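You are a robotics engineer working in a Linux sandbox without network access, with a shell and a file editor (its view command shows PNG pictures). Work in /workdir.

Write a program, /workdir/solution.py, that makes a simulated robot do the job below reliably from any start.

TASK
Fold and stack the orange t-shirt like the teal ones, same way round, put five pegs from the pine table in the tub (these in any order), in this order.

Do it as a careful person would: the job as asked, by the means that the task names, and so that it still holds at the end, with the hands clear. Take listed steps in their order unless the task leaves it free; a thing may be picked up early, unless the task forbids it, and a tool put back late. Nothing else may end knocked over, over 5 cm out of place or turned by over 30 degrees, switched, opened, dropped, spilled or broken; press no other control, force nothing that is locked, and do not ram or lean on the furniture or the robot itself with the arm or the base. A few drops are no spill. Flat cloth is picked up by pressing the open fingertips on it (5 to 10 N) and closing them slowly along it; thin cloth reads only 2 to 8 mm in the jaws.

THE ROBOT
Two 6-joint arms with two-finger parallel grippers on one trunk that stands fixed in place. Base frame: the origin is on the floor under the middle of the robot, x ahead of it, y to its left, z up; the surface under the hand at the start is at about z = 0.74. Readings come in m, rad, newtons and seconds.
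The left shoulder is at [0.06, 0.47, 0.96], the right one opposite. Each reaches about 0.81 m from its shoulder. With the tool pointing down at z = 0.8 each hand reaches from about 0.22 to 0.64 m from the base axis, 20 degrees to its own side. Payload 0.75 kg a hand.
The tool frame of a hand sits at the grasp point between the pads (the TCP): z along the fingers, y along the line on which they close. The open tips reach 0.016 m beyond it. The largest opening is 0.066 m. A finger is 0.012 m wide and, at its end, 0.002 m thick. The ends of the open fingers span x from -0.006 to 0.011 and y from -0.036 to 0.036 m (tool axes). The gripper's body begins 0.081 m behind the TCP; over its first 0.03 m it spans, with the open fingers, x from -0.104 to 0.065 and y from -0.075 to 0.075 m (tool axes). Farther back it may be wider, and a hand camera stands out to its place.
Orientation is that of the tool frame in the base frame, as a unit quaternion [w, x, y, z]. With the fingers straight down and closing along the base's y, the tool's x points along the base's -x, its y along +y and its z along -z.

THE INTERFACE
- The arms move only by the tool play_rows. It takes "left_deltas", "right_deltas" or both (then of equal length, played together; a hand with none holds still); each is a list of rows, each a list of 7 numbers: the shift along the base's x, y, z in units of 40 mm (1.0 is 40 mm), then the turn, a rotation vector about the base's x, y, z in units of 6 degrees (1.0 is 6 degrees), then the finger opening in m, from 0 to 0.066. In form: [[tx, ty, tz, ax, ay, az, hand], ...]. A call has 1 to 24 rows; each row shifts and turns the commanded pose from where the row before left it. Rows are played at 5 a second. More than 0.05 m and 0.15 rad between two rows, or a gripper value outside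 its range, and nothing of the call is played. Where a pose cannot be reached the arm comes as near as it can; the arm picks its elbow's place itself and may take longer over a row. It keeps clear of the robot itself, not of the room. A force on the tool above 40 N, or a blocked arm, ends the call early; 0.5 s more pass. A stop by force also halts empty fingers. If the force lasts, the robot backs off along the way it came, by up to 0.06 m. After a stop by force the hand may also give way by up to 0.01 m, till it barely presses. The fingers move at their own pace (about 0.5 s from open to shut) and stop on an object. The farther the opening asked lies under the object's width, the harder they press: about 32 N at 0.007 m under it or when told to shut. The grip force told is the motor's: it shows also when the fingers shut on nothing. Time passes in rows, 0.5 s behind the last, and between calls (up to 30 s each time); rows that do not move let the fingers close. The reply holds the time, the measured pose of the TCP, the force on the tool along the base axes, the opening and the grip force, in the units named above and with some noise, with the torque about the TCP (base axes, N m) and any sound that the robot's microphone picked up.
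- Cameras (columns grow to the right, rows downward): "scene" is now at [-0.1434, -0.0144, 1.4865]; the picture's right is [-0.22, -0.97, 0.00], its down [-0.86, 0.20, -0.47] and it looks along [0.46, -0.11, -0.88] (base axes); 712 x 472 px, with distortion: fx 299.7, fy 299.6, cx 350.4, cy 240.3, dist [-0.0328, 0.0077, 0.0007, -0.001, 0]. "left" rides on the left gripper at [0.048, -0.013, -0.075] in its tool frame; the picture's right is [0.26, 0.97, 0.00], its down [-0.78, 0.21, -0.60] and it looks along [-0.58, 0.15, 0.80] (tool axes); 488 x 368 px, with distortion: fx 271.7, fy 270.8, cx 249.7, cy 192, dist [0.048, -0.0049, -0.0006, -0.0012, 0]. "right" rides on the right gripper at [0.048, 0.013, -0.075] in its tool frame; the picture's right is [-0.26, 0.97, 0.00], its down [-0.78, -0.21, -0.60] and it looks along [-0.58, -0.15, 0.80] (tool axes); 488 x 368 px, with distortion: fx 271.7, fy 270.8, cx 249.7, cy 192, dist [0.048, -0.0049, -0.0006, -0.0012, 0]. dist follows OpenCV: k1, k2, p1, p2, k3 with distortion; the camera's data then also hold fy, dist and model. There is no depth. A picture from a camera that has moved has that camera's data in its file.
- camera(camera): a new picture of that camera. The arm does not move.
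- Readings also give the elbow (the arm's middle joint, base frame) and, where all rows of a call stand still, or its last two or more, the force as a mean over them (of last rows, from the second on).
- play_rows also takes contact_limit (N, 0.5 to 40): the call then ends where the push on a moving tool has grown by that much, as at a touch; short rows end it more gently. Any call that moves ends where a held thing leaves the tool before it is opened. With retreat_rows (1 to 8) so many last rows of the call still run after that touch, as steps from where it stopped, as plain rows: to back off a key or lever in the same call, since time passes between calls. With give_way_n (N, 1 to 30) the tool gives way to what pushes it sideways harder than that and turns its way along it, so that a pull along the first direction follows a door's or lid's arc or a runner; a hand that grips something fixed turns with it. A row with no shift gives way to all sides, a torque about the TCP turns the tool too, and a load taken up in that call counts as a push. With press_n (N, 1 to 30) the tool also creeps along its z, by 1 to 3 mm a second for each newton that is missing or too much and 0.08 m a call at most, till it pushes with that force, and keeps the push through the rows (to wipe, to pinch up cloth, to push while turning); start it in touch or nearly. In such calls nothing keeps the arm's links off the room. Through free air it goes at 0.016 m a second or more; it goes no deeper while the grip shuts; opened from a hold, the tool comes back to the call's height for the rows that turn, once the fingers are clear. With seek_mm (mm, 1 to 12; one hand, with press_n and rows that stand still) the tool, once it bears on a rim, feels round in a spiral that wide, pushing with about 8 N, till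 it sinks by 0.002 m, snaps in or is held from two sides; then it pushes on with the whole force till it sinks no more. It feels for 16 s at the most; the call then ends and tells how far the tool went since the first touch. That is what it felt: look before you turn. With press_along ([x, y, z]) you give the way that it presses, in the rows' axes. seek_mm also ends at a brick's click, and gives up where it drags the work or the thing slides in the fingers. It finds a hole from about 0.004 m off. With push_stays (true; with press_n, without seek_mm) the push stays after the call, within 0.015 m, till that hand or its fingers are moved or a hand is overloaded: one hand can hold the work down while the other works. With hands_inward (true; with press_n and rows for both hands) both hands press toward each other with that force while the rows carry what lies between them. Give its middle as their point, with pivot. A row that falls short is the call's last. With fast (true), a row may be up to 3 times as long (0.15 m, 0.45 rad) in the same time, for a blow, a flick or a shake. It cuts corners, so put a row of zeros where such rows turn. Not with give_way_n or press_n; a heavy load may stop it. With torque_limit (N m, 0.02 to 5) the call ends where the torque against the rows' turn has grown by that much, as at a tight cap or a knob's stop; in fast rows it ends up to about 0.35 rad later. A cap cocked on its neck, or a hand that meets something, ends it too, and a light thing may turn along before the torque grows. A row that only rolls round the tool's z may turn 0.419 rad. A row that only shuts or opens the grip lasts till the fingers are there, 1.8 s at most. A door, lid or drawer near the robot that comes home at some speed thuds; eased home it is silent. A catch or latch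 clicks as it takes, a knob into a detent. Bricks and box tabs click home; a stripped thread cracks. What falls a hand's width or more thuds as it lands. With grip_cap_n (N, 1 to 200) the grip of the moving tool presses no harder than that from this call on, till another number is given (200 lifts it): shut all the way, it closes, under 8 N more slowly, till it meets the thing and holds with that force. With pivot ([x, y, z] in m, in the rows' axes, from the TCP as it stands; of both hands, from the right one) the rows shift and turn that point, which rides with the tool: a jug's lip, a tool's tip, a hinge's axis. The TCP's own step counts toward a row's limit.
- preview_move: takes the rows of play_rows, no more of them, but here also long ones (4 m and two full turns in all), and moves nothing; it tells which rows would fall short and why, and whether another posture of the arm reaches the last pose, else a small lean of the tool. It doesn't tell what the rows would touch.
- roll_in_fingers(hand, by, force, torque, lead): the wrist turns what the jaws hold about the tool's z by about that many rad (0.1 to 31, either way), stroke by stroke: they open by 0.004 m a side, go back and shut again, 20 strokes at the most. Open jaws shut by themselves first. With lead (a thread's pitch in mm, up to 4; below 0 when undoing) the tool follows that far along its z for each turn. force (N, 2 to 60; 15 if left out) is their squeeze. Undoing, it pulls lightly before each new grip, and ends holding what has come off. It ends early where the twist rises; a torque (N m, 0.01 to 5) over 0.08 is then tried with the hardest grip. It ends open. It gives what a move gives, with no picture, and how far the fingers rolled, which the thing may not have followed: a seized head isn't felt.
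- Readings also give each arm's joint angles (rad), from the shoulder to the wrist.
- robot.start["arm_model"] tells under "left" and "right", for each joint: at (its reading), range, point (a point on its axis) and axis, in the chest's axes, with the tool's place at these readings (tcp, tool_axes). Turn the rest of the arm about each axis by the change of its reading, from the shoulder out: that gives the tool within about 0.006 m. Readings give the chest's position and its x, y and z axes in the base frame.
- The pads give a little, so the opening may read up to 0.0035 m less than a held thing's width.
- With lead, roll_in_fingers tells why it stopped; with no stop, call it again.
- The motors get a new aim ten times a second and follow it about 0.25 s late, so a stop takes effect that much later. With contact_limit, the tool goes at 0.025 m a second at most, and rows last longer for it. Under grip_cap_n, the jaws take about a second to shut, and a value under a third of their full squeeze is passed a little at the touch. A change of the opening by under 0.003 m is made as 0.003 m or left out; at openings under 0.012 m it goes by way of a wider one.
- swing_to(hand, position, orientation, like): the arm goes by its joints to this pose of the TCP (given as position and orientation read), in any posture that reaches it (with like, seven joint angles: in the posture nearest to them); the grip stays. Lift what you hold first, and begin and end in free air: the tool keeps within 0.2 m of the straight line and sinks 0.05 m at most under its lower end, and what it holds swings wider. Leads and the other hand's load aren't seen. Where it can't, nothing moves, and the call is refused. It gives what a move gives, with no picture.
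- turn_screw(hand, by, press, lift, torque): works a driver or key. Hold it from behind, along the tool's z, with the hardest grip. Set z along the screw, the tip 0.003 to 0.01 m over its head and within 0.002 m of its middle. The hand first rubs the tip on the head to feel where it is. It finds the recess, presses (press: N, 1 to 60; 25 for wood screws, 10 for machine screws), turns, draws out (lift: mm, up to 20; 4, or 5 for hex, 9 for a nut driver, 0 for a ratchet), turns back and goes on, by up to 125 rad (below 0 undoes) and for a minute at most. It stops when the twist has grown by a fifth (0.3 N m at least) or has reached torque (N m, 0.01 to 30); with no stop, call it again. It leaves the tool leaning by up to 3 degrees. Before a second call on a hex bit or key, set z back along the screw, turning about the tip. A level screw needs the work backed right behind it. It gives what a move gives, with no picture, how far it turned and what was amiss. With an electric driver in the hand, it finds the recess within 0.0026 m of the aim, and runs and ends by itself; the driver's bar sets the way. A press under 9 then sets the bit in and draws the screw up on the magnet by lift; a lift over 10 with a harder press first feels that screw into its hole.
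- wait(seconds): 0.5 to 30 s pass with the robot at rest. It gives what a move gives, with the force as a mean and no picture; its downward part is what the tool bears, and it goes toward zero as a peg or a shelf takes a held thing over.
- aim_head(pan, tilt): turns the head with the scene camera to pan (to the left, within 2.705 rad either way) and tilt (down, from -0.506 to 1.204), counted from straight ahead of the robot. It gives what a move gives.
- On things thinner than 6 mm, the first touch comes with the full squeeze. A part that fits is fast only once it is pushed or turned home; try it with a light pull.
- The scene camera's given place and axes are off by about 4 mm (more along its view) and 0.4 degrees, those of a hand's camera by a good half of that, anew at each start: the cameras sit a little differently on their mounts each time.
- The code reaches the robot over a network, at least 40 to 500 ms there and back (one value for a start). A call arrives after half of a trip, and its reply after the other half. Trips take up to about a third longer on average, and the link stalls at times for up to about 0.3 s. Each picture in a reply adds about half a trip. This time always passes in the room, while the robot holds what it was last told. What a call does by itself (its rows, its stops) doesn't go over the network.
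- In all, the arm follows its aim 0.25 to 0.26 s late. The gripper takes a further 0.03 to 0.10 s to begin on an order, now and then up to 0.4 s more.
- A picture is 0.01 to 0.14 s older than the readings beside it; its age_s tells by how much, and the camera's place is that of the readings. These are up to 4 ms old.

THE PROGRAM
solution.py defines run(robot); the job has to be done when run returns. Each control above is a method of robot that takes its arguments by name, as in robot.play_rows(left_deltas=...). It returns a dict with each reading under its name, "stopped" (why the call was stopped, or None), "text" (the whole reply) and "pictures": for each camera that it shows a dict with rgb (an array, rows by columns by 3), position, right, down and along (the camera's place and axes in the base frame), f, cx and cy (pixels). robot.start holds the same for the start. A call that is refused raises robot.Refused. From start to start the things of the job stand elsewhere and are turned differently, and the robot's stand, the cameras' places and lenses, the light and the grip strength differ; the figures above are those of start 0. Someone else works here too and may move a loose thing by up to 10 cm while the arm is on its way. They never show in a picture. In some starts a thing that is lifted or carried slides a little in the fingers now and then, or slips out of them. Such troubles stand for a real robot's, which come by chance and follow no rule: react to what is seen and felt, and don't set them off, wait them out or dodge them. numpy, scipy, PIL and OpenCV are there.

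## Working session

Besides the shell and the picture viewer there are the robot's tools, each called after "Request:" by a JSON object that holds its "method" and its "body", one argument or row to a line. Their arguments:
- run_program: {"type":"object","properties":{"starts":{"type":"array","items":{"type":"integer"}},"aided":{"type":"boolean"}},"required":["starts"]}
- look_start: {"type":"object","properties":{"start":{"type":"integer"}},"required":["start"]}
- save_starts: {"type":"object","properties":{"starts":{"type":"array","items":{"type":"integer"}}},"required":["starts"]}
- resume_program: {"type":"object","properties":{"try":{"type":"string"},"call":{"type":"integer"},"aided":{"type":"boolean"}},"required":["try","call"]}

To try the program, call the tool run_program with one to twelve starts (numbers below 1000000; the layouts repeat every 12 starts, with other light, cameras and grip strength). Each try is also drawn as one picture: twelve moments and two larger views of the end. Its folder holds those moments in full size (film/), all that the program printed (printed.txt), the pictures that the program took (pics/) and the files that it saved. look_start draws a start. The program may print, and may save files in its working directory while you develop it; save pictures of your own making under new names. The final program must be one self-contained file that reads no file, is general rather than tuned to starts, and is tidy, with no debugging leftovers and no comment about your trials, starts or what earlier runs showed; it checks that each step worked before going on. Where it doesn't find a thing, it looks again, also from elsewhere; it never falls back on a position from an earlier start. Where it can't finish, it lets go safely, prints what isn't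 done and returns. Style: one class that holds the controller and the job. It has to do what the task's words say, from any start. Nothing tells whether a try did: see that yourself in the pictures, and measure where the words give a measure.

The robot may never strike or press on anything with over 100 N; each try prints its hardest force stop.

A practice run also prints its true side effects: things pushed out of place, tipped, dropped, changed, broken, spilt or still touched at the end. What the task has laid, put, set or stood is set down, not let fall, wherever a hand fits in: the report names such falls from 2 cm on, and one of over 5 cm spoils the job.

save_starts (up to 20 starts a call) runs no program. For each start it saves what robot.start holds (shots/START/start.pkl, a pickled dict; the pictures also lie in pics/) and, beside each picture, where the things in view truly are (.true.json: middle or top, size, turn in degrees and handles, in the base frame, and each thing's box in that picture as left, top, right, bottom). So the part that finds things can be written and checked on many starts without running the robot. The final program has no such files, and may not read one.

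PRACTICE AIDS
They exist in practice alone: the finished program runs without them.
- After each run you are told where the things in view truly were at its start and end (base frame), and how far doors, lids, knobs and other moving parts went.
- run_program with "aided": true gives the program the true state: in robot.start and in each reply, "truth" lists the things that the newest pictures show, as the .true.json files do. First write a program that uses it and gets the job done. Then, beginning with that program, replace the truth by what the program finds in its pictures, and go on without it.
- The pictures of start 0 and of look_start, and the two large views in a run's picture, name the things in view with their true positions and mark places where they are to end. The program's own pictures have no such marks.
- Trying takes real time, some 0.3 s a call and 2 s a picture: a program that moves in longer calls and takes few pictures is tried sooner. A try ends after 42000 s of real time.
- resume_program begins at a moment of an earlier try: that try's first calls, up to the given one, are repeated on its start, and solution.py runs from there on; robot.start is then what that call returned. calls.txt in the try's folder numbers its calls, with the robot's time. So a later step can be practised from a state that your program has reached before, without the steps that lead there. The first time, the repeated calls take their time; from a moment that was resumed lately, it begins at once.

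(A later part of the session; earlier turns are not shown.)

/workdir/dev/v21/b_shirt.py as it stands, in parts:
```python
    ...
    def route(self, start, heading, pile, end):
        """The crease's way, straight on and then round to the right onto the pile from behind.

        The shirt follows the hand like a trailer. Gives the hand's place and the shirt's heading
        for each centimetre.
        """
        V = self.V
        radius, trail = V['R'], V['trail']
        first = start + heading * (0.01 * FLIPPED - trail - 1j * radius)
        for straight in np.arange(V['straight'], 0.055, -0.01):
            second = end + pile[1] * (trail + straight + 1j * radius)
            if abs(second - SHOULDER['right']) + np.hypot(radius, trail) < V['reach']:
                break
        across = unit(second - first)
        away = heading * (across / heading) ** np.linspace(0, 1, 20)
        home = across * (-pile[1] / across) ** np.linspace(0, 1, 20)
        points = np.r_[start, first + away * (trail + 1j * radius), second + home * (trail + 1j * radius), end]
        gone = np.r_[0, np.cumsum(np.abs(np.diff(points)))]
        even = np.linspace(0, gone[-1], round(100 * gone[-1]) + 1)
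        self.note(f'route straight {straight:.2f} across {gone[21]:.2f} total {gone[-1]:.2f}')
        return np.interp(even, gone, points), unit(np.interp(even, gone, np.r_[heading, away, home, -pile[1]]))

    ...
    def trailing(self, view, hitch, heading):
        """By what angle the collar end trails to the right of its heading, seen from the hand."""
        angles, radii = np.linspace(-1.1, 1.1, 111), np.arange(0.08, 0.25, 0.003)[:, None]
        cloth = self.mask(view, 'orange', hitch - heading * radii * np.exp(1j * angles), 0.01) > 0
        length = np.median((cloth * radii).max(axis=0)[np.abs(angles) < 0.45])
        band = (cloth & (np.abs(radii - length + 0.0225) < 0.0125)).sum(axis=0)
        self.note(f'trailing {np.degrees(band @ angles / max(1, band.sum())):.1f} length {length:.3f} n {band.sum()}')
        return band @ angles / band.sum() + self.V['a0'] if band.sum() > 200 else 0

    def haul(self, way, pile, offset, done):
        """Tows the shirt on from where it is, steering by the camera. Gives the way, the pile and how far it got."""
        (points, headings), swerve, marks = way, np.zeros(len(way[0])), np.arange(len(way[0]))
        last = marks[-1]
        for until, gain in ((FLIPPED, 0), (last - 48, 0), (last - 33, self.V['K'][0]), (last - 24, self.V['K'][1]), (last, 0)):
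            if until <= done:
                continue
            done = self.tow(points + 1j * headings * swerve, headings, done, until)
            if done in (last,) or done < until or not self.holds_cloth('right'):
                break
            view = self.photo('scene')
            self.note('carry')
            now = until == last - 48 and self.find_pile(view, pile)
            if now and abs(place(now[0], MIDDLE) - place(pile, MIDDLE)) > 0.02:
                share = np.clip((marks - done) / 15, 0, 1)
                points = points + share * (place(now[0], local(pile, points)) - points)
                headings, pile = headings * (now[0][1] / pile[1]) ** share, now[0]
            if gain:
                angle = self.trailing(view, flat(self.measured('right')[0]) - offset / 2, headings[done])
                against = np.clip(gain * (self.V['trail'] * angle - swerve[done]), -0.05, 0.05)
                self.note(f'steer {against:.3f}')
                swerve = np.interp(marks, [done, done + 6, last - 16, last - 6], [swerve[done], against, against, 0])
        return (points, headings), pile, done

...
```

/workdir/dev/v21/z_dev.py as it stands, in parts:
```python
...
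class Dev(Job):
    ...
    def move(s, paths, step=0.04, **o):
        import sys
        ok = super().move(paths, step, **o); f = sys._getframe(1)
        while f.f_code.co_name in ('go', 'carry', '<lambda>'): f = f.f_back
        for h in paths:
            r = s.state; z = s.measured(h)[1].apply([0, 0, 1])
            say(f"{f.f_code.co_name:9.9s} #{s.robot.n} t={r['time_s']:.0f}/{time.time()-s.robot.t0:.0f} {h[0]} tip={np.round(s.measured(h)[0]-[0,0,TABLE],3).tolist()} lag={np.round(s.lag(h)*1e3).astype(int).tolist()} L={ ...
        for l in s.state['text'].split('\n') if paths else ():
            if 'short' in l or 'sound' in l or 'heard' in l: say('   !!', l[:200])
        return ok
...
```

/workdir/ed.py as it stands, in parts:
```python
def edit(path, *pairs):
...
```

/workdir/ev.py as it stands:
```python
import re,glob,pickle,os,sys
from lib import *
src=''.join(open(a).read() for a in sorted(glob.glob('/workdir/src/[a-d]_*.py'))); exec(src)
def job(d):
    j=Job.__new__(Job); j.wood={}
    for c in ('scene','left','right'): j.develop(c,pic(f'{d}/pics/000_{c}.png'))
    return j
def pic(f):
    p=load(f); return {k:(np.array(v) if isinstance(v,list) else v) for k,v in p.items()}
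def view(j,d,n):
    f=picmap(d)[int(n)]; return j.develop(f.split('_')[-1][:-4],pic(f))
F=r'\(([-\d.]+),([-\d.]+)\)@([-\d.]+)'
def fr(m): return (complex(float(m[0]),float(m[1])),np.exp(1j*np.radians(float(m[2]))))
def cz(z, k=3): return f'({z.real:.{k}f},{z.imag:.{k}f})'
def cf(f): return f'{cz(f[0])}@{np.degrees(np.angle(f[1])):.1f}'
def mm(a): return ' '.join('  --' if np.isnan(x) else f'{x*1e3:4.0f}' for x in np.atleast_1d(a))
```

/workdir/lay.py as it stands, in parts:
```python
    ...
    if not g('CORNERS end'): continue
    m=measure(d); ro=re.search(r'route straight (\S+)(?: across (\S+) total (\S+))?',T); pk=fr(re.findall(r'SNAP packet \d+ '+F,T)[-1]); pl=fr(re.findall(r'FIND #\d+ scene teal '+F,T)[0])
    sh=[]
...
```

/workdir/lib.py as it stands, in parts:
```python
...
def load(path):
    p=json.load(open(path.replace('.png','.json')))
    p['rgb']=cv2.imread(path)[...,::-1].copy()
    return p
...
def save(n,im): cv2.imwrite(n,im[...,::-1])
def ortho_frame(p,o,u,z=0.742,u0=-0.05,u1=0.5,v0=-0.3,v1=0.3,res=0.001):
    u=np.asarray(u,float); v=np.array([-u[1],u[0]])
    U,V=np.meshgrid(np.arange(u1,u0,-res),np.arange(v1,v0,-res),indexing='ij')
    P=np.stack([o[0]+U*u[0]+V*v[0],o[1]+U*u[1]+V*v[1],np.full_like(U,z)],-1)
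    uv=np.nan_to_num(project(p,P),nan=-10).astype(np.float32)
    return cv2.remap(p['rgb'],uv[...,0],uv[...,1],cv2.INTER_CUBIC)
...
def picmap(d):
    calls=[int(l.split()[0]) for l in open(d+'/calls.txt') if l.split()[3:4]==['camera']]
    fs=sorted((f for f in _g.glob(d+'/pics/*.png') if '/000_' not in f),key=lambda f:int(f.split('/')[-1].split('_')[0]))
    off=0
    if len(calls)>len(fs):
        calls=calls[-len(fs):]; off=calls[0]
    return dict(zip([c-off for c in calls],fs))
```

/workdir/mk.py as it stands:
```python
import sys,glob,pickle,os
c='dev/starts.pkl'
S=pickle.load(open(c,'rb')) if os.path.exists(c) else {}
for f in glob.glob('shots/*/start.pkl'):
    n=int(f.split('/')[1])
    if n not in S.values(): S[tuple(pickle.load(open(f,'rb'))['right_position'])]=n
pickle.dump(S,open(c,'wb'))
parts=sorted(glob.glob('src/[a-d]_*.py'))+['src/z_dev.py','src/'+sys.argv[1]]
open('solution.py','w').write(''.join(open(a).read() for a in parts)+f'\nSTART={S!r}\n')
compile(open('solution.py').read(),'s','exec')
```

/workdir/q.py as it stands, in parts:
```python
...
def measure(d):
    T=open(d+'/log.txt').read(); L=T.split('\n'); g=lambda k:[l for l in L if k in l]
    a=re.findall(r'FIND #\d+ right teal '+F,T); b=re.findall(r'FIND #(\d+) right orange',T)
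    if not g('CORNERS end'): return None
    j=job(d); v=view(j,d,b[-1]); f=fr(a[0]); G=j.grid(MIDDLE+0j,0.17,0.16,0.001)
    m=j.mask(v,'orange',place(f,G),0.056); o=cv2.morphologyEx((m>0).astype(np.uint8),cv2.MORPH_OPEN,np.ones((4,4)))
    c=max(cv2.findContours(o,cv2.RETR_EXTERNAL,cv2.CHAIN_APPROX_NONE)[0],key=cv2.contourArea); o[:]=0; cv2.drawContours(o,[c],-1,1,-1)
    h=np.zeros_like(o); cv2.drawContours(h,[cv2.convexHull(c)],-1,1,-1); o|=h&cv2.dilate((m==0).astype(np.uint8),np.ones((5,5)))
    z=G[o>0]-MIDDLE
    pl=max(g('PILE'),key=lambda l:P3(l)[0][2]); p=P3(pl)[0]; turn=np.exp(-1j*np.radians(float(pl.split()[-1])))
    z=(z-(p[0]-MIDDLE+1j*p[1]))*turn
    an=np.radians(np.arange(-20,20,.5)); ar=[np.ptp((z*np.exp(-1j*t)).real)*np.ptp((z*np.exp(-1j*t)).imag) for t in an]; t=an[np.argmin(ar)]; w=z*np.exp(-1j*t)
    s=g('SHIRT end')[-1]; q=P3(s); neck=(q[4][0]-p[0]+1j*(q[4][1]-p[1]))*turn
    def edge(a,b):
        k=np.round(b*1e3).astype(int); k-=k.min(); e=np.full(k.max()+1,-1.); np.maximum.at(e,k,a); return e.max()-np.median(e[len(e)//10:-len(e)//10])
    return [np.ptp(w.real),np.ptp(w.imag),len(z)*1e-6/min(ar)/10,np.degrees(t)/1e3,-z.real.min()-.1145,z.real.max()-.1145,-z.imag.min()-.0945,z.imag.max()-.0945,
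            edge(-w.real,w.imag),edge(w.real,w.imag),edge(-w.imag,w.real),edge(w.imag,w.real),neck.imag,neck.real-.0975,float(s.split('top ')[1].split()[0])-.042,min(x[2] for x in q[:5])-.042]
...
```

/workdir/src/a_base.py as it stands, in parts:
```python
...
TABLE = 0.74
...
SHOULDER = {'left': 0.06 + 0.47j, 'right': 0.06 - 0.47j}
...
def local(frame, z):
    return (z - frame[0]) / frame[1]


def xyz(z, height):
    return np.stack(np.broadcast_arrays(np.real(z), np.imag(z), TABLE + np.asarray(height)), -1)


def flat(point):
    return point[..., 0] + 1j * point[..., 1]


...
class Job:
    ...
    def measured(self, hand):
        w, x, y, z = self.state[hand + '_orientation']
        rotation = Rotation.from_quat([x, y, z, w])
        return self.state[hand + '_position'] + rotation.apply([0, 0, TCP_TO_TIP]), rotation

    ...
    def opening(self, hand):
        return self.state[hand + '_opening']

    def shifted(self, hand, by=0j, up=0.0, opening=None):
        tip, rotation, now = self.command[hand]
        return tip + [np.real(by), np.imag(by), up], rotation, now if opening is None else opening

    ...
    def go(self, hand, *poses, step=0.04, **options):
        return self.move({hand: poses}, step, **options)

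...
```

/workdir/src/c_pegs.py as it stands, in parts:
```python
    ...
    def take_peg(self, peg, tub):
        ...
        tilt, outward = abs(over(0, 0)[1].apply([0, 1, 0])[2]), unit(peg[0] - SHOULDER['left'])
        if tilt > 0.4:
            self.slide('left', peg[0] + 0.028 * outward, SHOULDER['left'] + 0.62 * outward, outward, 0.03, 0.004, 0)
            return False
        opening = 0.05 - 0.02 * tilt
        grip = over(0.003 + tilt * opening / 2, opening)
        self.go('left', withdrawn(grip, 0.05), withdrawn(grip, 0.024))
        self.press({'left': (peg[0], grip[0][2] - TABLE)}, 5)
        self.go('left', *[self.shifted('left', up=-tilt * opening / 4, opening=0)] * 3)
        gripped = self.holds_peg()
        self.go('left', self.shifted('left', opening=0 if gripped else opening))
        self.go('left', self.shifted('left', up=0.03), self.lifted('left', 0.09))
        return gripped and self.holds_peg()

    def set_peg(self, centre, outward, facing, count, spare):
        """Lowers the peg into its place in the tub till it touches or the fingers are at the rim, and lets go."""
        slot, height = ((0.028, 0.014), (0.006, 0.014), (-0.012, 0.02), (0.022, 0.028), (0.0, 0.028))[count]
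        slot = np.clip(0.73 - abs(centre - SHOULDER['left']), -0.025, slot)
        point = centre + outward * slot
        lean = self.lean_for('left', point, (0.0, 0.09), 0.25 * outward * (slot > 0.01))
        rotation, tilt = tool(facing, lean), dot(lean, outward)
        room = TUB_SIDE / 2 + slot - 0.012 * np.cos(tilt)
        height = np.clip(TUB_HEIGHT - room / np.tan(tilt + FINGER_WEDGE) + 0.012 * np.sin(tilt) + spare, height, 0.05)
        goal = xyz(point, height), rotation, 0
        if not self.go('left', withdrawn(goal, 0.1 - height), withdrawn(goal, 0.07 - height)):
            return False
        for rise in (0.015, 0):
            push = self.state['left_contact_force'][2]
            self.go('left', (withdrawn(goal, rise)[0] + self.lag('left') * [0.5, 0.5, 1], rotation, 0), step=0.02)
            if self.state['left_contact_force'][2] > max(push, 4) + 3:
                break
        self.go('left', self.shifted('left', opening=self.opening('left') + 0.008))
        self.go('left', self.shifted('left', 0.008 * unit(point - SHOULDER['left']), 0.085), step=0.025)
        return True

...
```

```bash
cd /workdir && cat carry.py; cat rs.sh src/vr.py; grep -E "SNAP carry|SHIRT carry|TEAL|SHIRT end" runs/025_start44/log.txt | cut -c1-200; ls -d runs/02[0-4]*
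```

```text
import sys; sys.path.insert(0,'/workdir')
from ev import *
rows=[]
for n in sys.argv[2].split(','):
    d=f'runs/{sys.argv[1]}_start{n}'; L=open(d+'/log.txt').read(); pm=picmap(d); row=[]
    for m in re.finditer(r'tip=\[([-\d.]+),([-\d.]+),([-\d.]+)\].*\n(?: +!!.*\n)* +SNAP carry (\d+)',L):
        x,y=float(m[1]),float(m[2]); x+=0.08*(len(row)>1)-0.05*(len(row)==0); y+=0.08*(len(row)==1)
        im=ortho(load(pm[int(m[4])]),0.785,x-0.2,x+0.2,y-0.22,y+0.22,0.0022)[:180,:198]; im=np.clip(im*(200/np.percentile(im[...,0],90)),0,255).astype(np.uint8)
        cv2.putText(im,f'{n} h{m[3]}',(4,16),0,0.5,(0,255,0),1); row.append(im)
    rows.append(np.hstack(row))
save("/tmp/a.png",np.vstack(rows))
#!/bin/bash
# rs.sh base "dict args": builds solution.py for a resumed try
(cat src/$1; echo "def variant(n): return dict($2)") > src/vr.py; python3 mk.py vr.py
BASE = {'w': 0.036, 'in': 0.0, **dict(line=(0.095, 0.101), du=0.016, H=(0.055, 0.06), bow=(0, -0.012), end=(0.027, 0.028), lean=0.61, ro=0.012, sweep=0.04, sdir=0.3,
        hw=0.05, hL=0.035, hu=0.012, collar=0.49, hx=0.2, top=0.228, tl=0.84, ue=0.355, x0=0.243, comp=1, hs=0.04, hv=-0.004,
        run=0.35, R=0.11, trail=0.124, straight=0.16, uh=(0.095, 0.11), eu=0.005, eh=0.065, back=0.0, th=0.004, peak=0.135,
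        fd=(0, 0.04, 0.1, 0.2, 0.35), fh=(0.06, 0.085, 0.11, 0.11, 0.11), ft=(0,) * 5, fl=(0,) * 5, snaps=(), late=(0.38, 0.31, 0.24, 0.17, 0.06))}
def variant(n):
    return {}
def variant(n): return dict(only='again', snaps=(0.06,0.12,0.18,0.26), quit=5, ft=(0,-0.2,-0.4,-0.6,-0.6))
   SNAP carry 95
   SHIRT carry own (0.645,0.320,0.010) (0.639,0.469,0.010) (0.638,0.377,0.010) (0.643,0.438,0.020) neck (0.606,0.417,0.002) top 0.104 mid (0.672,0.406,0.036)
   TEAL (0.343,0.004,0.031) hand (0.729,0.397,0.095)
   SNAP carry 98
   SHIRT carry own (0.532,0.067,0.010) (0.686,0.051,0.014) (0.590,0.058,0.009) (0.647,0.037,0.015) neck (0.658,0.111,0.002) top 0.118 mid (0.611,0.020,0.038)
   TEAL (0.343,0.004,0.031) hand (0.592,-0.033,0.106)
   SNAP carry 100
   SHIRT carry own (0.532,0.067,0.010) (0.686,0.051,0.014) (0.590,0.058,0.009) (0.647,0.037,0.015) neck (0.658,0.111,0.002) top 0.118 mid (0.611,0.020,0.037)
   TEAL (0.343,0.004,0.031) hand (0.592,-0.033,0.106)
   SNAP carry 102
   SHIRT carry own (0.519,0.067,0.010) (0.660,0.007,0.014) (0.571,0.044,0.009) (0.619,0.004,0.015) neck (0.652,0.073,0.002) top 0.108 mid (0.577,-0.001,0.034)
   TEAL (0.343,0.004,0.031) hand (0.537,-0.050,0.096)
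   SNAP carry 104
   SHIRT carry own (0.493,0.067,0.010) (0.596,-0.047,0.014) (0.530,0.024,0.009) (0.557,-0.032,0.015) neck (0.616,0.016,0.002) top 0.116 mid (0.518,-0.018,0.037)
   TEAL (0.343,0.004,0.031) hand (0.467,-0.043,0.104)
   SNAP carry 106
   SHIRT carry own (0.480,0.081,0.010) (0.526,-0.065,0.014) (0.494,0.028,0.013) (0.498,-0.035,0.019) neck (0.569,-0.016,0.002) top 0.135 mid (0.470,-0.005,0.049)
   TEAL (0.343,0.004,0.031) hand (0.413,-0.002,0.123)
   SNAP carry 108
   SHIRT carry own (0.445,0.095,0.021) (0.446,-0.069,0.044) (0.402,0.037,0.049) (0.403,-0.030,0.050) neck (0.466,-0.010,0.034) top 0.148 mid (0.371,0.001,0.074)
   TEAL (0.343,0.004,0.031) hand (0.302,-0.000,0.136)
   SNAP carry 110
   SHIRT carry own (0.431,0.105,0.036) (0.420,-0.068,0.048) (0.374,0.039,0.047) (0.371,-0.027,0.051) neck (0.439,-0.007,0.044) top 0.087 mid (0.334,0.004,0.054)
   TEAL (0.343,0.004,0.031) hand (0.242,0.007,0.066)
   SHIRT end own (0.431,0.105,0.035) (0.420,-0.068,0.048) (0.374,0.039,0.047) (0.371,-0.027,0.051) neck (0.439,-0.006,0.044) top 0.080 mid (0.334,0.004,0.053)
runs/020_start29
runs/021_start29
runs/022_start29
runs/023_start29
runs/024_start29
```

```bash
cd /workdir && python3 carry.py 025 44,38,47,39,45,42
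```

```text
Traceback (most recent call last):
  File "/workdir/carry.py", line 11, in <module>
    save("/tmp/a.png",np.vstack(rows))
                      ~~~~~~~~~^^^^^^
ValueError: all the input array dimensions except for the concatenation axis must match exactly, but along dimension 1, the array at index 0 has size 1386 and the array at index 1 has size 1584
```

View /tmp/a.png

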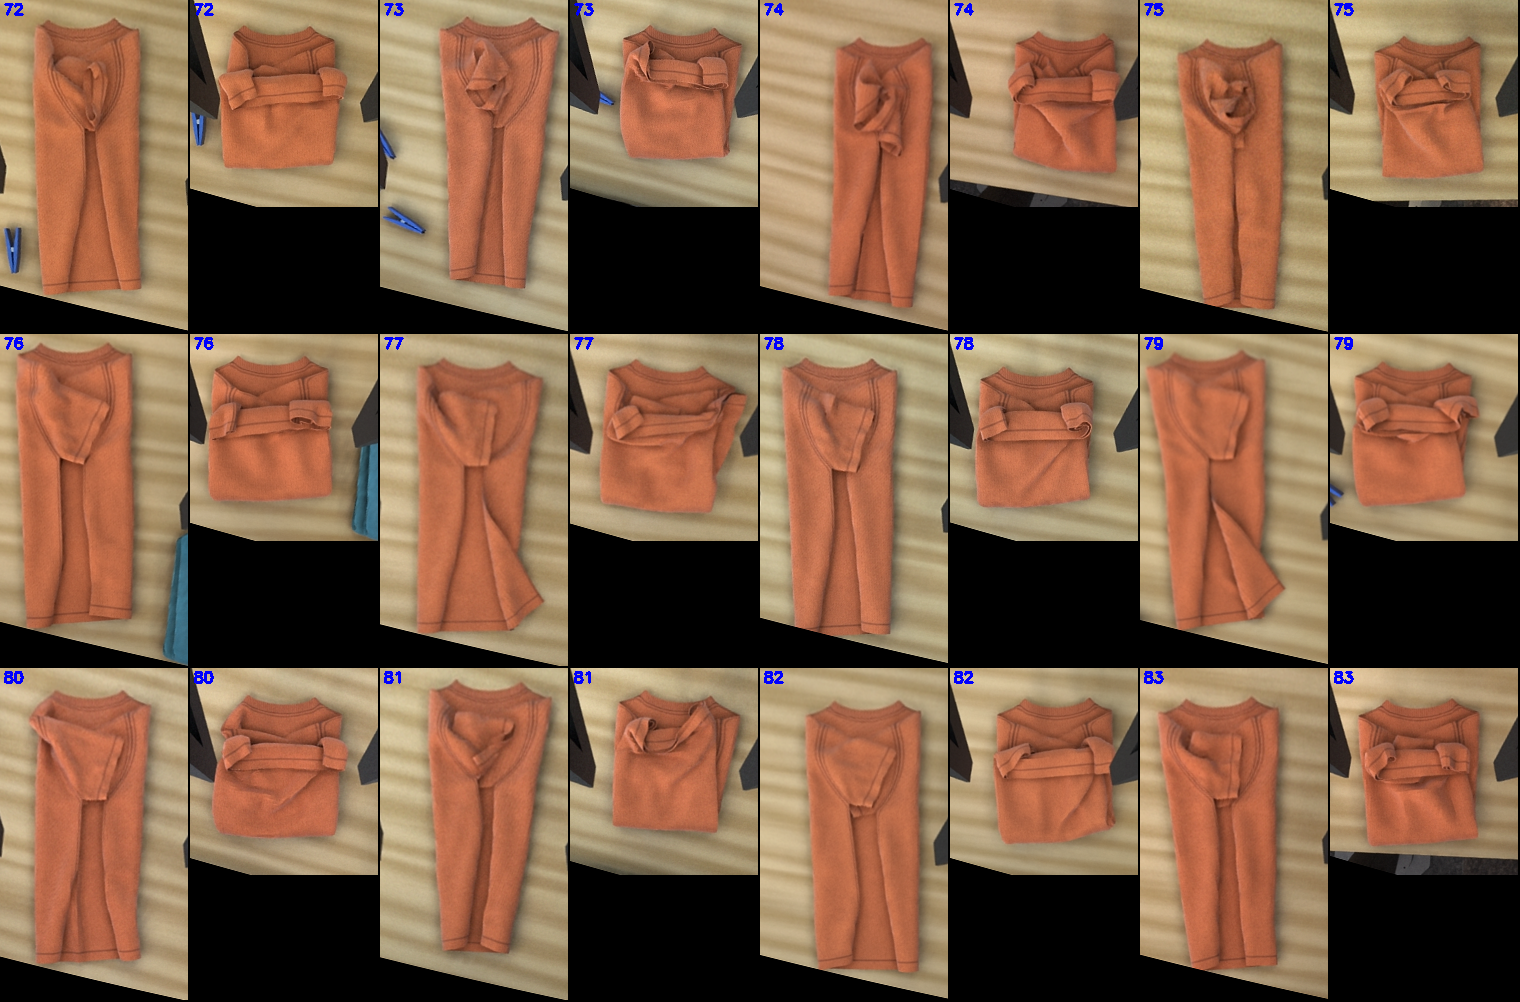

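```bash
cd /workdir && cat > carry.py <<'E'
from ev import *
rows=[]; K=int(sys.argv[3]) if len(sys.argv)>3 else 5
for n in sys.argv[2].split(','):
    d=f'runs/{sys.argv[1]}_start{n}' if '_' not in n else 'runs/'+n; L=open(d+'/log.txt').read(); pm=picmap(d); row=[]
    off=min(k for k in pm if k>0)-min(int(x) for x in re.findall(r'FIND #(\d+)',L)) if 'again' in L[:200] else 0
    pl=fr(re.findall(r'FIND #\d+ scene teal '+F,L)[0])
    for m in list(re.finditer(r'tip=\[([-\d.]+),([-\d.]+),([-\d.]+)\].*\n(?: +!!.*\n)* +SNAP carry (\d+)',L))[-K:]:
        h=local(pl,complex(float(m[1]),float(m[2])))
        im=ortho_frame(load(pm[int(m[4])+off]),[pl[0].real,pl[0].imag],[pl[1].real,pl[1].imag],0.775,h.real-0.1,h.real+0.27,-0.2,0.17,0.0015)[:244,:244]; im=np.clip(im*(200/np.percentile(im[...,0],90)),0,255).astype(np.uint8)
        cv2.putText(im,f'{n} h{m[3]} {cz(h,2)}',(4,16),0,0.45,(0,255,0),1); row.append(im)
    rows.append(np.hstack(row))
save("/tmp/a.png",np.vstack(rows))
E
python3 carry.py 025 44,38,47,39 6
```

```text
(no output)
```

View /tmp/a.png

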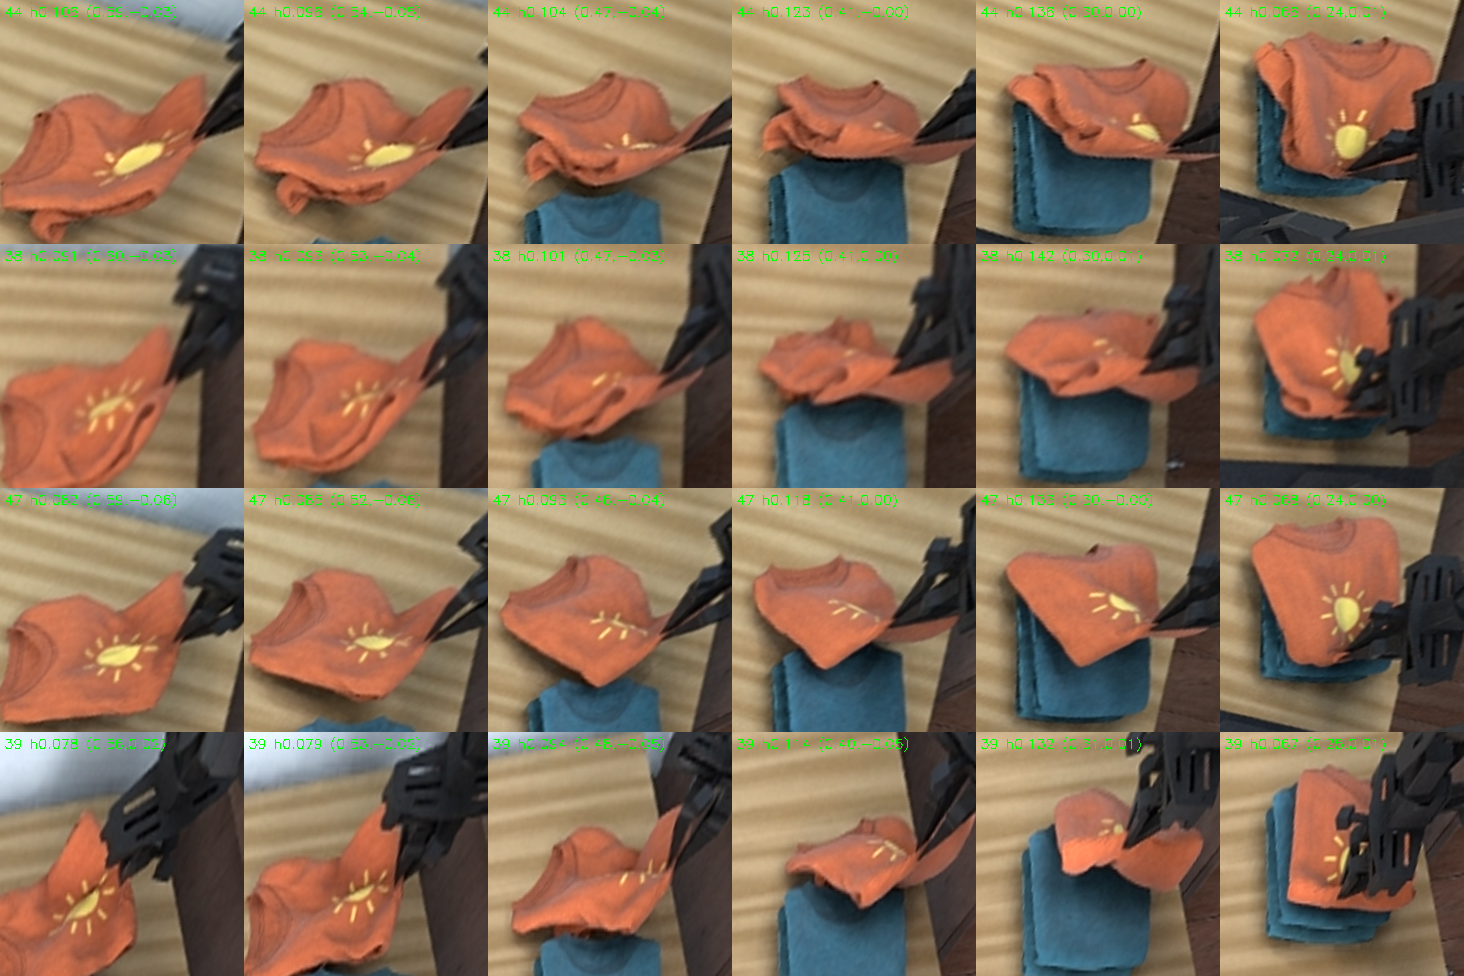

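```bash
cd /workdir && python3 q.py 017 019; python3 hem.py 017 019 | cut -d'|' -f1,3,4
```

```text
017 12  228  193   88   -0 |   12  -13  -24   27 |    7   11    1    8 |    9    4   40    2 
017 13  214  176   89    6 |  -59   48   -7    5 |    1    8    1    6 |   28   61   40   -6 hs: 0.04
017 14  238  211   79    6 |    9    1   17    6 |    5    9   12   21 |   39   -2   42    1 back: 0.02, th: -0.004
017 15  210  203   86    5 |  -20    6    1   16 |    3    5    8   10 |   20   22   38   -6 hs: 0.04, back: 0.02, th: -0.004
017 16  223  203   92    4 |   -4    0    5   17 |    4    7    2    2 |   18   -0   36  -21 
017 17  232  190   87    5 |  -19   21    6    3 |    7    9    4    2 |   25   17   42   -1 hs: 0.04
017 18  226  188   91    6 |   11  -11  -16   26 |    5    6    1    4 |   32    2   48    1 back: 0.02, th: -0.004
017 19  222  211   87   -2 |  -41   36   -6   29 |    5    9   11    5 |    6   37   35  -12 hs: 0.04, back: 0.02, th: -0.004
017 20  231  206   89    7 |    3    2   10   23 |    6   11    1    5 |   23    3   44    1 
017 21  219  197   88    4 |  -21   18   -2   12 |    7    6    3    8 |   13   34   38  -19 hs: 0.04
017 22  229  197   91    4 |   12   -9  -11   23 |    3    8    2    6 |   20    3   37    1 back: 0.02, th: -0.004
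017 23  230  208   87   -6 |    2   -3   -0   24 |    6   11    4    8 |   13    9   36  -29 hs: 0.04, back: 0.02, th: -0.004
        227  200   88    4 |   -1    1   -1   20 |    5    8    3    6 |   20    6   39   -4
          8   10    3    4 |   22   18   11    9 |    2    2    4    5 |    9   19    4   10
019 24  238  205   88    0 |   12   -3   -1   18 |    3   14    2    6 |   -4    6   45    1 peak: 0.13, hs: 0.04
019 25  229  206   89    6 |    0    3    4   16 |    2    8    7    2 |   22    2   53    1 peak: 0.15, hs: 0.04
019 26  236  218   83    2 |   -3   11   21    6 |    8   12   20    3 |   12    1   59    1 peak: 0.17
019 27  223  192   89  -12 |   -4    1   34  -10 |    7    5    3    6 |  -41   -8   35    2 peak: 0.13
019 28  229  193   92   -1 |   16  -15  -18   22 |    3    9    1    6 |    7   -4   49    1 peak: 0.15, hs: 0.04
019 29  227  197   80   -9 |   -2   -1   30  -13 |   16    5   10    3 |  -27   -6   64  -27 peak: 0.17, hs: 0.04
019 30  232  208   86   -4 |   -3    7   -1   22 |    7    9    7   14 |    5   10   40  -23 peak: 0.13
019 31  233  215   86  -14 |    3   13   36    2 |    6    9    5   10 |  -25   -1   38    1 peak: 0.15
019 32  231  212   86   -6 |   11   -5   11   14 |    5   10    2   15 |    1    6   48  -20 peak: 0.17, hs: 0.04
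019 33  219  197   91   -9 |   27  -25   26   -4 |    1    5    4    7 |  -24  -14   48    1 peak: 0.13, hs: 0.04
019 34  227  195   91   -2 |   14  -15   14   -7 |    5    5    3    3 |    4  -11   44    2 peak: 0.15
019 35  236  198   91   -2 |   13   -4   -5   17 |    4    9    3    2 |   10    8   33    1 peak: 0.17
        230  202   88   -2 |    7   -2   13   10 |    5    9    3    6 |    2    0   46    1
          5    8    4    6 |    9   11   16   12 |    4    3    5    4 |   19    7    9   11
          L    W fill  rot | over: near far r l  | stick near far r l  | neck v,u top low
017 12   67  -58 |   17   23    9 |   66  -62   -8    4    6 
017 13   62  -70 |  -17  -27  -29 |   23  -71    5    6   -6 
017 14   62  -80 |  -31  -29  -43 |   44  -96   19   14   19 
017 15   70  -67 |    2   -2   -2 |   76  -78    1    0    5 
017 16   55  -80 |   -7   -8   10 |   92  -71   -1  -21    7 
017 17   49  -73 |   -5   -5  -15 |   43  -54    8   14    2 
017 18   72  -65 |    4    4   -2 |   63  -64    1    3    6 
017 19   76  -47 |   13   30   12 |   72  -52   -2   -7   11 
017 20   47  -58 |    9    5    7 |   59  -55   -7   12    8 
017 21   52  -76 |   -6    2    7 |   70  -68   -7   -3    0 
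017 22   71  -47 |    3   10   13 |   64  -46   -3    6    6 
017 23   71  -66 |    9   23   20 |  112  -61    5  -29    6 
019 24   66  -66 |   13   41   18 |   93  -65   -8    2    7 
019 25   71  -72 |    6    0   -2 |   78  -77    5    6    5 
019 26   72  -84 |    1   -7    2 |   99  -65   19    1    8 
019 27   75  -57 |    1  -16    8 |   58  -48   -2   12    7 
019 28   88  -41 |   10   -7    0 |   55  -67   -0    7    6 
019 29   74  -90 |   -1    3  -12 |   63  -98   -3    1  -27 
019 30  115  -60 |   29   23    8 |   92  -74    1  -23    5 
019 31   70  -82 |    4   -4    4 |   76  -73   -3   14    8 
019 32   68  -57 |   13    7   11 |   98  -83   -1  -20    7 
019 33   64  -74 |    3    8    4 |   63  -68   -5    7    6 
019 34   50  -50 |    6   -7   -2 |   45  -51   -1   13    8 
019 35   72  -44 |   -1   -2   17 |   85  -49    3    4   10 
       strip A,B | mid flip,across,late | end A,B,neck,zA,zB
  70  -66   60  -66   -1  -66  -58    3    1    6   68  -66   -1    4    6
  14   13   14   14    9   36   26   12   16   14   21   14    7   12    8
[ 0.3 -0.1  0.4  0.1  0.3 -0.2  0.1  0.5  0.6  0.7  1.  -0.1 -0.  -0.7
  0.2]
```

```bash
cd /workdir && for d in runs/015_*; do echo $(head -1 $d/log.txt) $(grep "SHIRT side" $d/log.txt | head -1 | cut -d' ' -f7) $(grep "SHIRT side" $d/log.txt | tail -1 | cut -d' ' -f8) $(grep "FIND" $d/log.txt | grep -o '\[.*\]' | tr -d ' '); done; cat laid.py; for p in 025 027 028; do python3 rep.py $p side | sed -E 's/cuff [^|]*//g; s/ o1[0-9.]+//g' | cut -c1-150; done
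```

```text
0 {'H': (0.035, 0.05), 'bow': (0, -0.025)} (0.024,-0.072,0.007) (0.028,0.019,0.007) [0.0,0.0] [1.0,-14.0] [-5.0,-8.0,-24.0]
1 {'H': (0.05, 0.065), 'bow': (0, -0.025)} (-0.002,-0.100,0.008) (0.031,0.085,0.008) [0.0,0.0] [21.0,12.0] [11.0,-10.0,-5.0]
10 {'H': (0.05, 0.065), 'bow': (-0.025, 0), 'w': 0.032} (0.013,-0.087,0.007) (0.040,0.073,0.006) [0.0,0.0] [-7.0,18.0] [5.0,9.0] [2.0,-8.0,-20.0]
11 {'H': (0.065, 0.035), 'bow': (-0.025, 0), 'w': 0.032} (0.008,-0.076,0.007) (0.025,0.110,0.020) [0.0,0.0] [3.0,1.0] [-13.0,44.0,-21.0]
2 {'H': (0.065, 0.035), 'bow': (0, -0.025)} (0.017,-0.094,0.007) (0.055,0.053,0.005) [0.0,0.0] [-2.0,19.0] [1.0,9.0] [-0.0,-16.0,-19.0]
3 {'H': (0.035, 0.05), 'bow': (-0.025, 0)} (0.008,-0.087,0.006) (0.056,0.066,0.021) [0.0,0.0] [-3.0,18.0] [-3.0,21.0] [-2.0,-14.0,-22.0]
4 {'H': (0.05, 0.065), 'bow': (-0.025, 0)} (0.010,-0.076,0.007) (0.023,0.087,0.006) [0.0,0.0] [4.0,0.0] [9.0,-12.0] [-1.0,0.0,0.0]
5 {'H': (0.065, 0.035), 'bow': (-0.025, 0)} (0.006,-0.048,0.007) (0.014,0.129,0.002) [0.0,0.0] [10.0,-9.0] [-13.0,53.0,-18.0]
6 {'H': (0.035, 0.05), 'bow': (0, -0.025), 'w': 0.032} (0.010,-0.093,0.007) (0.028,0.080,0.006) [0.0,0.0] [-10.0,26.0] [-5.0,11.0,-23.0]
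7 {'H': (0.05, 0.065), 'bow': (0, -0.025), 'w': 0.032} (0.031,-0.075,0.013) (0.031,0.053,0.007) [0.0,0.0] [0.0,-11.0] [-4.0,-4.0,-24.0]
8 {'H': (0.065, 0.035), 'bow': (0, -0.025), 'w': 0.032} (0.000,-0.079,0.007) (0.013,0.075,0.007) [0.0,0.0] [12.0,-0.0] [-4.0,13.0,-14.0]
9 {'H': (0.035, 0.05), 'bow': (-0.025, 0), 'w': 0.032} (0.023,-0.084,0.007) (0.038,0.088,0.010) [0.0,0.0] [-25.0,45.0] [-17.0,32.0] [-8.0,13.0,0.0]
import sys; sys.path.insert(0,'/workdir')
from ev import *
ims=[]; k=int(sys.argv[3])
for n in sys.argv[2].split(','):
    d=f'runs/{sys.argv[1]}_start{n}'; L=open(d+'/log.txt').read(); m=re.findall(r'SNAP laid (\d+) '+F,L)[k]; pm=picmap(d); f=fr(m[1:]); col=[]
    for c in (int(m[0]),min(x for x in pm if x>int(m[0]))):
        im=ortho_frame(load(pm[c]),[f[0].real,f[0].imag],[f[1].real,f[1].imag],0.746,0.1,0.52,-0.17,0.17,0.0014); im=np.clip(im*(200/np.percentile(im[...,0],90)),0,255).astype(np.uint8)
        for v in (-.0945,0,.0945): cv2.line(im,(int((.17-v)/.0014),285),(int((.17-v)/.0014),300),(0,255,255))
        cv2.putText(im,n,(4,16),0,0.6,(0,255,0),2); col.append(im)
    ims.append(np.vstack(col))
save('/tmp/a.png',np.hstack(ims))
36 | z26/16 si [1,-10,0] hem -73,155 | z26/3 si [-2,-5,-17] hem -73,61 
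37 | z24/15 si [-1,16,0] hem -85,172 | z25/3 si [3,-10,-19] hem -64,80 
38 | z22/19 si [-1,7,0] hem -85,171 | z26/3 si [-1,-13,-22] hem -59,74 
39 | z14/26 si [-9,-1,0] hem -61,171 | z25/18 si [-4,-5,-23] hem -57,78 
40 | z27/2 si [-3,-19,0] hem -63,168 | z3/32 si [-1,-7,-22] hem -76,55 
41 | z25/16 si [-2,-24,0] hem -133,162 | z28/29 si [1,-12,-26] hem -142,68 
42 | z2/22 si [-21,-20,0] hem -38,167 | z27/28 si [-4,-25,-16] hem -51,56 
43 | z25/23 si [-0,-14,0] hem -70,169 | z25/29 si [-1,-4,-20] hem -77,75 
44 | z27/16 si [8,-13,0] hem -79,162 | z26/28 si [5,-7,-14] hem -81,77 
45 | z26/15 si [-16,5,0] hem -78,160 | z28/31 si [2,-12,-23] hem -81,54 
46 | z27/27 si [8,-6,0] hem -85,170 | z28/29 si [6,-22,-13] hem -63,73 
47 | z23/17 si [-9,5,0] hem -84,160 | z24/29 si [-3,-10,-21] hem -74,42 
48 | z27/24 si [-1,-18,0] hem -92,169 | z26/29 si [-1,-10,-22] hem -97,75 
49 | z27/15 si [0,17,0] hem -93,164 | z26/3 si [5,-11,-14] hem -70,78 
50 | z25/21 si [-6,1,0] hem -85,162 | z28/31 si [-3,-15,-24] hem -72,64 
51 | z21/27 si [2,-2,0] hem -91,166 | z26/25 si [-1,-7,-16] hem -78,65 
52 | z24/21 si [3,-24,0] hem -61,170 | z28/3 si [-1,-13,-19] hem -66,64 
53 | z27/16 si [-0,-22,0] hem -59,165 | z28/3 si [1,-12,0] hem -68,69 
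54 | z19/19 si [-2,-0,0] hem -83,162 | z27/3 si [-4,-2,-17] hem -77,73 
55 | z25/24 si [0,-15,0] hem -57,167 | z26/29 si [-1,-6,-13] hem -64,79 
56 | z28/15 si [-1,-13,0] hem -67,161 | z28/28 si [1,-14,-19] hem -66,65 
57 | z27/2 si [-1,-17,0] hem -76,163 | z29/3 si [2,-8,-26] hem -83,44 
58 | z24/28 si [7,-4,0] hem -96,161 | z29/3 si [8,-18,-13] hem -77,69 
59 | z17/3 si [4,-4,0] hem -75,171 | z28/29 si [-2,-5,-14] hem -68,83 
60 | z27/14 si [-2,-13,0] hem -68,158 | z26/29 si [-5,-9,-21] hem -67,63 
61 | z25/25 si [-1,4,0] hem -83,166 | z3/29 si [-2,-9,-22] hem -70,74 
62 | z22/2 si [4,-0,0] hem -93,165 | z26/28 si [5,-15,-15] hem -74,76 
63 | z18/25 si [5,4,0] hem -90,169 | z25/28 si [2,-6,-16] hem -70,75 
64 | z26/29 si [-9,-22,0] hem -33,168 | z3/31 si [-3,-9,-24] hem -44,58 
65 | z27/27 si [2,-21,0] hem -63,164 | z28/3 si [3,-16,0] hem -68,67 
66 | z23/22 si [2,-35,0] hem -43,165 | z25/28 si [2,-18,-16] hem -57,64 
67 | z23/24 si [1,-2,0] hem -79,167 | z26/28 si [-0,1,-16] hem -80,48 
68 | z27/27 si [3,-15,0] hem -65,163 | z27/28 si [3,-9,-18] hem -69,73 
69 | z18/31 si [6,-17,0] hem -77,161 | z29/31 si [1,-11,-22] hem -74,60 
70 | z26/29 si [9,-10,0] hem -89,161 | z29/28 si [9,-19,-14] hem -75,40 
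71 | z19/22 si [3,-2,0] hem -86,164 | z22/15 si [8,-14,-14] hem -78,79 
```

```bash
cd /workdir && grep -B6 -A3 "stopped in" runs/030_start79/log.txt | cut -c1-130; echo; grep -B5 -A3 "take_peg.*stopped in" runs/030_start82/log.txt | cut -c1-130; echo; grep -B8 -A6 "stopped in" runs/030_start77/log.txt | cut -c1-130; for d in runs/030_*; do echo ${d#*/} $(grep -c "scene tub" $d/log.txt) $(grep -A1 "^press.* l " $d/log.txt | grep -B1 "^take_peg" | grep -oE "F=\[.*\]|o=0.0" | sed -E 's/F=.*,//; s/\]//' | paste -sd'/ '); done
```

```text
take_peg  #151 t=237/1851 l tip=[0.272,-0.04,0.038] lag=[7,-5,12] L=2 F=[2,-5,5] o=66.1 g=0 
   NOTE #152 peg 1 (-4-3j)
take_peg  #153 t=238/1852 l tip=[0.268,-0.041,0.017] lag=[7,-6,10] L=2 F=[3,-5,5] o=50.0 g=0 
press     #154 t=240/1853 l tip=[0.274,-0.048,0.004] lag=[4,-2,7] L=1 F=[-10,24,6] o=50.0 g=0 
press     #155 t=240/1853 l tip=[0.275,-0.052,0.004] lag=[2,2,3] L=1 F=[2,-5,5] o=50.0 g=0 
press     #156 t=241/1854 l tip=[0.275,-0.051,0.003] lag=[2,1,-1] L=1 F=[-1,4,10] o=50.2 g=1 
take_peg  #157 t=242/1855 l tip=[0.272,-0.051,0.003] lag=[0,0,8] L=1 F=[6,-14,3] o=16.0 g=33 stopped in row 1 (left hand): the for
take_peg  #158 t=243/1856 l tip=[0.272,-0.051,0.003] lag=[0,0,8] L=1 F=[6,-16,1] o=16.2 g=33 
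take_peg  #159 t=244/1857 l tip=[0.273,-0.052,0.077] lag=[-1,2,13] L=2 F=[-2,3,-8] o=16.2 g=33 
store_peg #160 t=248/1861 l tip=[0.684,0.251,0.095] lag=[2,2,10] L=25 F=[-29,10,0] o=16.2 g=33 

   NOTE #147 peg 2 (-5-12j)
take_peg  #148 t=258/2015 l tip=[0.415,0.205,0.022] lag=[5,-3,5] L=1 F=[3,-3,6] o=50.0 g=0 
press     #149 t=260/2016 l tip=[0.419,0.202,0.003] lag=[3,-1,4] L=0 F=[-12,8,5] o=50.0 g=0 
press     #150 t=261/2017 l tip=[0.419,0.201,-0.0] lag=[3,-1,4] L=0 F=[-11,9,5] o=50.0 g=0 
press     #151 t=262/2017 l tip=[0.42,0.201,-0.001] lag=[2,-1,1] L=0 F=[-10,8,11] o=50.5 g=2 
take_peg  #152 t=263/2018 l tip=[0.42,0.202,-0.001] lag=[0,0,8] L=0 F=[0,1,0] o=23.6 g=0 stopped in row 1 (left hand): the force o
take_peg  #153 t=264/2019 l tip=[0.42,0.202,-0.001] lag=[0,0,8] L=1 F=[2,1,0] o=15.5 g=32 
take_peg  #154 t=266/2021 l tip=[0.421,0.201,0.078] lag=[-1,0,12] L=1 F=[0,1,-9] o=15.5 g=33 
store_peg #155 t=270/2025 l tip=[0.772,0.281,0.088] lag=[-1,0,17] L=47 F=[-27,7,4] o=15.3 g=33 

set_peg   #181 t=264/1754 l tip=[0.588,0.366,0.028] lag=[0,1,4] L=14 F=[0,1,5] o=23.8 g=0 
set_peg   #182 t=265/1756 l tip=[0.592,0.365,0.108] lag=[4,1,9] L=14 F=[2,-1,-9] o=23.8 g=0 
<genexpr> #183 t=268/1758 l tip=[0.256,0.48,0.278] lag=[4,0,2] L=1 F=[10,-1,3] o=65.5 g=0 
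   NOTE #184 scene tub 0.576+0.379j 0.49 0.92
take_peg  #185 t=272/1761 l tip=[0.69,0.16,0.111] lag=[6,1,9] L=38 F=[-23,12,1] o=65.5 g=0 
take_peg  #186 t=273/1761 l tip=[0.684,0.163,0.033] lag=[12,-1,17] L=38 F=[3,-1,5] o=65.5 g=0 
   NOTE #187 peg 1 (8-1j)
slide     #188 t=277/1764 l tip=[0.725,0.153,0.03] lag=[4,-5,9] L=48 F=[-22,12,6] o=29.5 g=0 
press     #189 t=279/1765 l tip=[0.73,0.148,0.021] lag=[0,0,8] L=50 F=[14,-7,-1] o=29.5 g=0 stopped in row 3 (left hand): the forc
press     #190 t=280/1766 l tip=[0.737,0.145,0.034] lag=[-6,3,-10] L=52 F=[-35,17,13] o=29.5 g=0 
slide     #191 t=282/1768 l tip=[0.618,0.203,0.017] lag=[1,-1,6] L=49 F=[13,-9,-8] o=29.5 g=0 
slide     #192 t=284/1769 l tip=[0.619,0.208,0.055] lag=[0,-7,15] L=48 F=[14,-7,-11] o=29.5 g=0 
<genexpr> #194 t=289/1773 l tip=[0.264,0.478,0.289] lag=[-4,2,-9] L=0 F=[13,-1,3] o=65.5 g=0 
   SWING left [0. 0. 2.] [-0.049, -0.518, 0.0, 2.143, 0.0, 1.531, -0.047] None
   NOTE #196 scene tub 0.575+0.378j 0.48 0.94
030_start72 6 10/6 8/5 11/10 11/9 8/8
030_start73 6 9/8 12/10 9/9 8/7 10/8
030_start74 6 8/8 10/8 9/9 11/8 15/11
030_start75 6 11/6 9/7 10/8 10/9 9/8
030_start76 7 9/10 7/7 9/7 10/7 9/10
030_start77 7 8/9 9/7 10/12 9/7 8/11
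030_start78 6 8/8 8/6 8/6 11/8 10/8
030_start79 6 9/8 10/9 10/3 10/6 10/10
030_start80 6 12/11 10/9 10/12 11/14 10/7
030_start81 6 8/8 8/6 7/10 13/8 9/6
030_start82 11 8/12 11/0 10/8 10/9 14/11
030_start83 6 7/5 11/7 8/7 7/6 8/8
```

```bash
cd /workdir && python3 - <<'E'
from ed import edit
edit('src/c_pegs.py', ("        goal = xyz(point, height), rotation, 0\n", "        self.go('left', self.shifted('left', opening=self.opening('left') + 0.008))"),
'''        if not self.go('left', *[(xyz(point + 0.003 * outward, h), rotation, 0) for h in (0.102, 0.075)]):
            return False
        for _ in range(5):
            push, above = self.state['left_contact_force'][2], self.measured('left')[0][2] - TABLE - height
            if (above < 0.003 or not self.go('left', self.shifted('left', up=-max(above - 0.013, min(above, 0.013))), step=0.02)
                    or self.state['left_contact_force'][2] > max(push, 4) + 3):
                break
''',
"        self.go('left', *[self.shifted('left', up=-tilt * opening / 4, opening=0)] * 3)\n",
"        self.go('left', *[self.shifted('left', up=-tilt * (opening - width) / 4, opening=width) for width in (0.032, 0.022, 0.014, 0, 0)])\n")
edit('src/b_shirt.py', '''        for straight in np.arange(V['straight'], 0.055, -0.01):
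            second = end + pile[1] * (trail + straight + 1j * radius)
            if abs(second - SHOULDER['right']) + np.hypot(radius, trail) < V['reach']:
                break
''', '''        for straight in np.arange(V['straight'], 0.055, -0.01):
            short = np.interp(straight, [0.08, 0.16], [0.095, trail])
            second = end + pile[1] * (short + straight + 1j * radius)
            if abs(second - SHOULDER['right']) + np.hypot(radius, short) < V['reach']:
                break
''', "second + home * (trail + 1j * radius), end]", "second + home * (short + 1j * radius), end]",
"self.V['a0'] if band.sum() > 200 else 0", "self.V['a0'] if band.sum() > 200 else None",
'''            if gain:
                angle = self.trailing(view, flat(self.measured('right')[0]) - offset / 2, headings[done])
''', '''            angle = gain and self.trailing(view, flat(self.measured('right')[0]) - offset / 2, headings[done])
            if angle:
''', "(last - 24, self.V['K'][1]), (last, 0))", "(last - 24, self.V['K'][1]), (last - 16, 0), (last - 8, 0), (last, 0))")
edit('src/z_dev.py', "in ('go', 'carry', '<lambda>')", "in ('go', 'carry', '<lambda>', '<genexpr>')")
E
grep -h trailing runs/030_start75/log.txt runs/028_start63/log.txt runs/030_start8[01]/log.txt
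cat > src/v23.py <<'E'
BASE = {'w': 0.036, 'in': 0.0, **dict(line=(0.093, 0.098), du=0.025, H=(0.055, 0.06), bow=(-0.011, -0.014), end=(0.027, 0.028), lean=0.61, ro=0.012, sweep=0.04, sdir=0.3,
        hw=0.05, hL=0.035, hu=0.012, collar=0.49, hx=0.2, top=0.228, tl=0.84, ue=0.35, x0=0.243, comp=1, hs=0, hv=0.004,
        R=0.08, trail=0.124, straight=0.22, reach=0.68, uh=0.098, eu=0.007, th=0.004, a0=0.19, K=(1.0, 1.5))}
def variant(n):
    return {}
E
python3 mk.py v23.py && python3 dry.py 3 | tail -5
```

```text
   NOTE #114 trailing -22.5 length 0.185 n 566
   NOTE #116 trailing 0.0 length 0.000 n 0
   NOTE #112 trailing -21.5 length 0.173 n 588
   NOTE #114 trailing -27.8 length 0.170 n 500
   NOTE #101 trailing -10.9 length 0.167 n 724
   NOTE #103 trailing -9.9 length 0.170 n 750
   NOTE #108 trailing -0.2 length 0.116 n 851
   NOTE #110 trailing 10.9 length 0.119 n 706
Not done: putting five pegs in the tub; only 0 pegs are in the tub.
3 rows 1291
```

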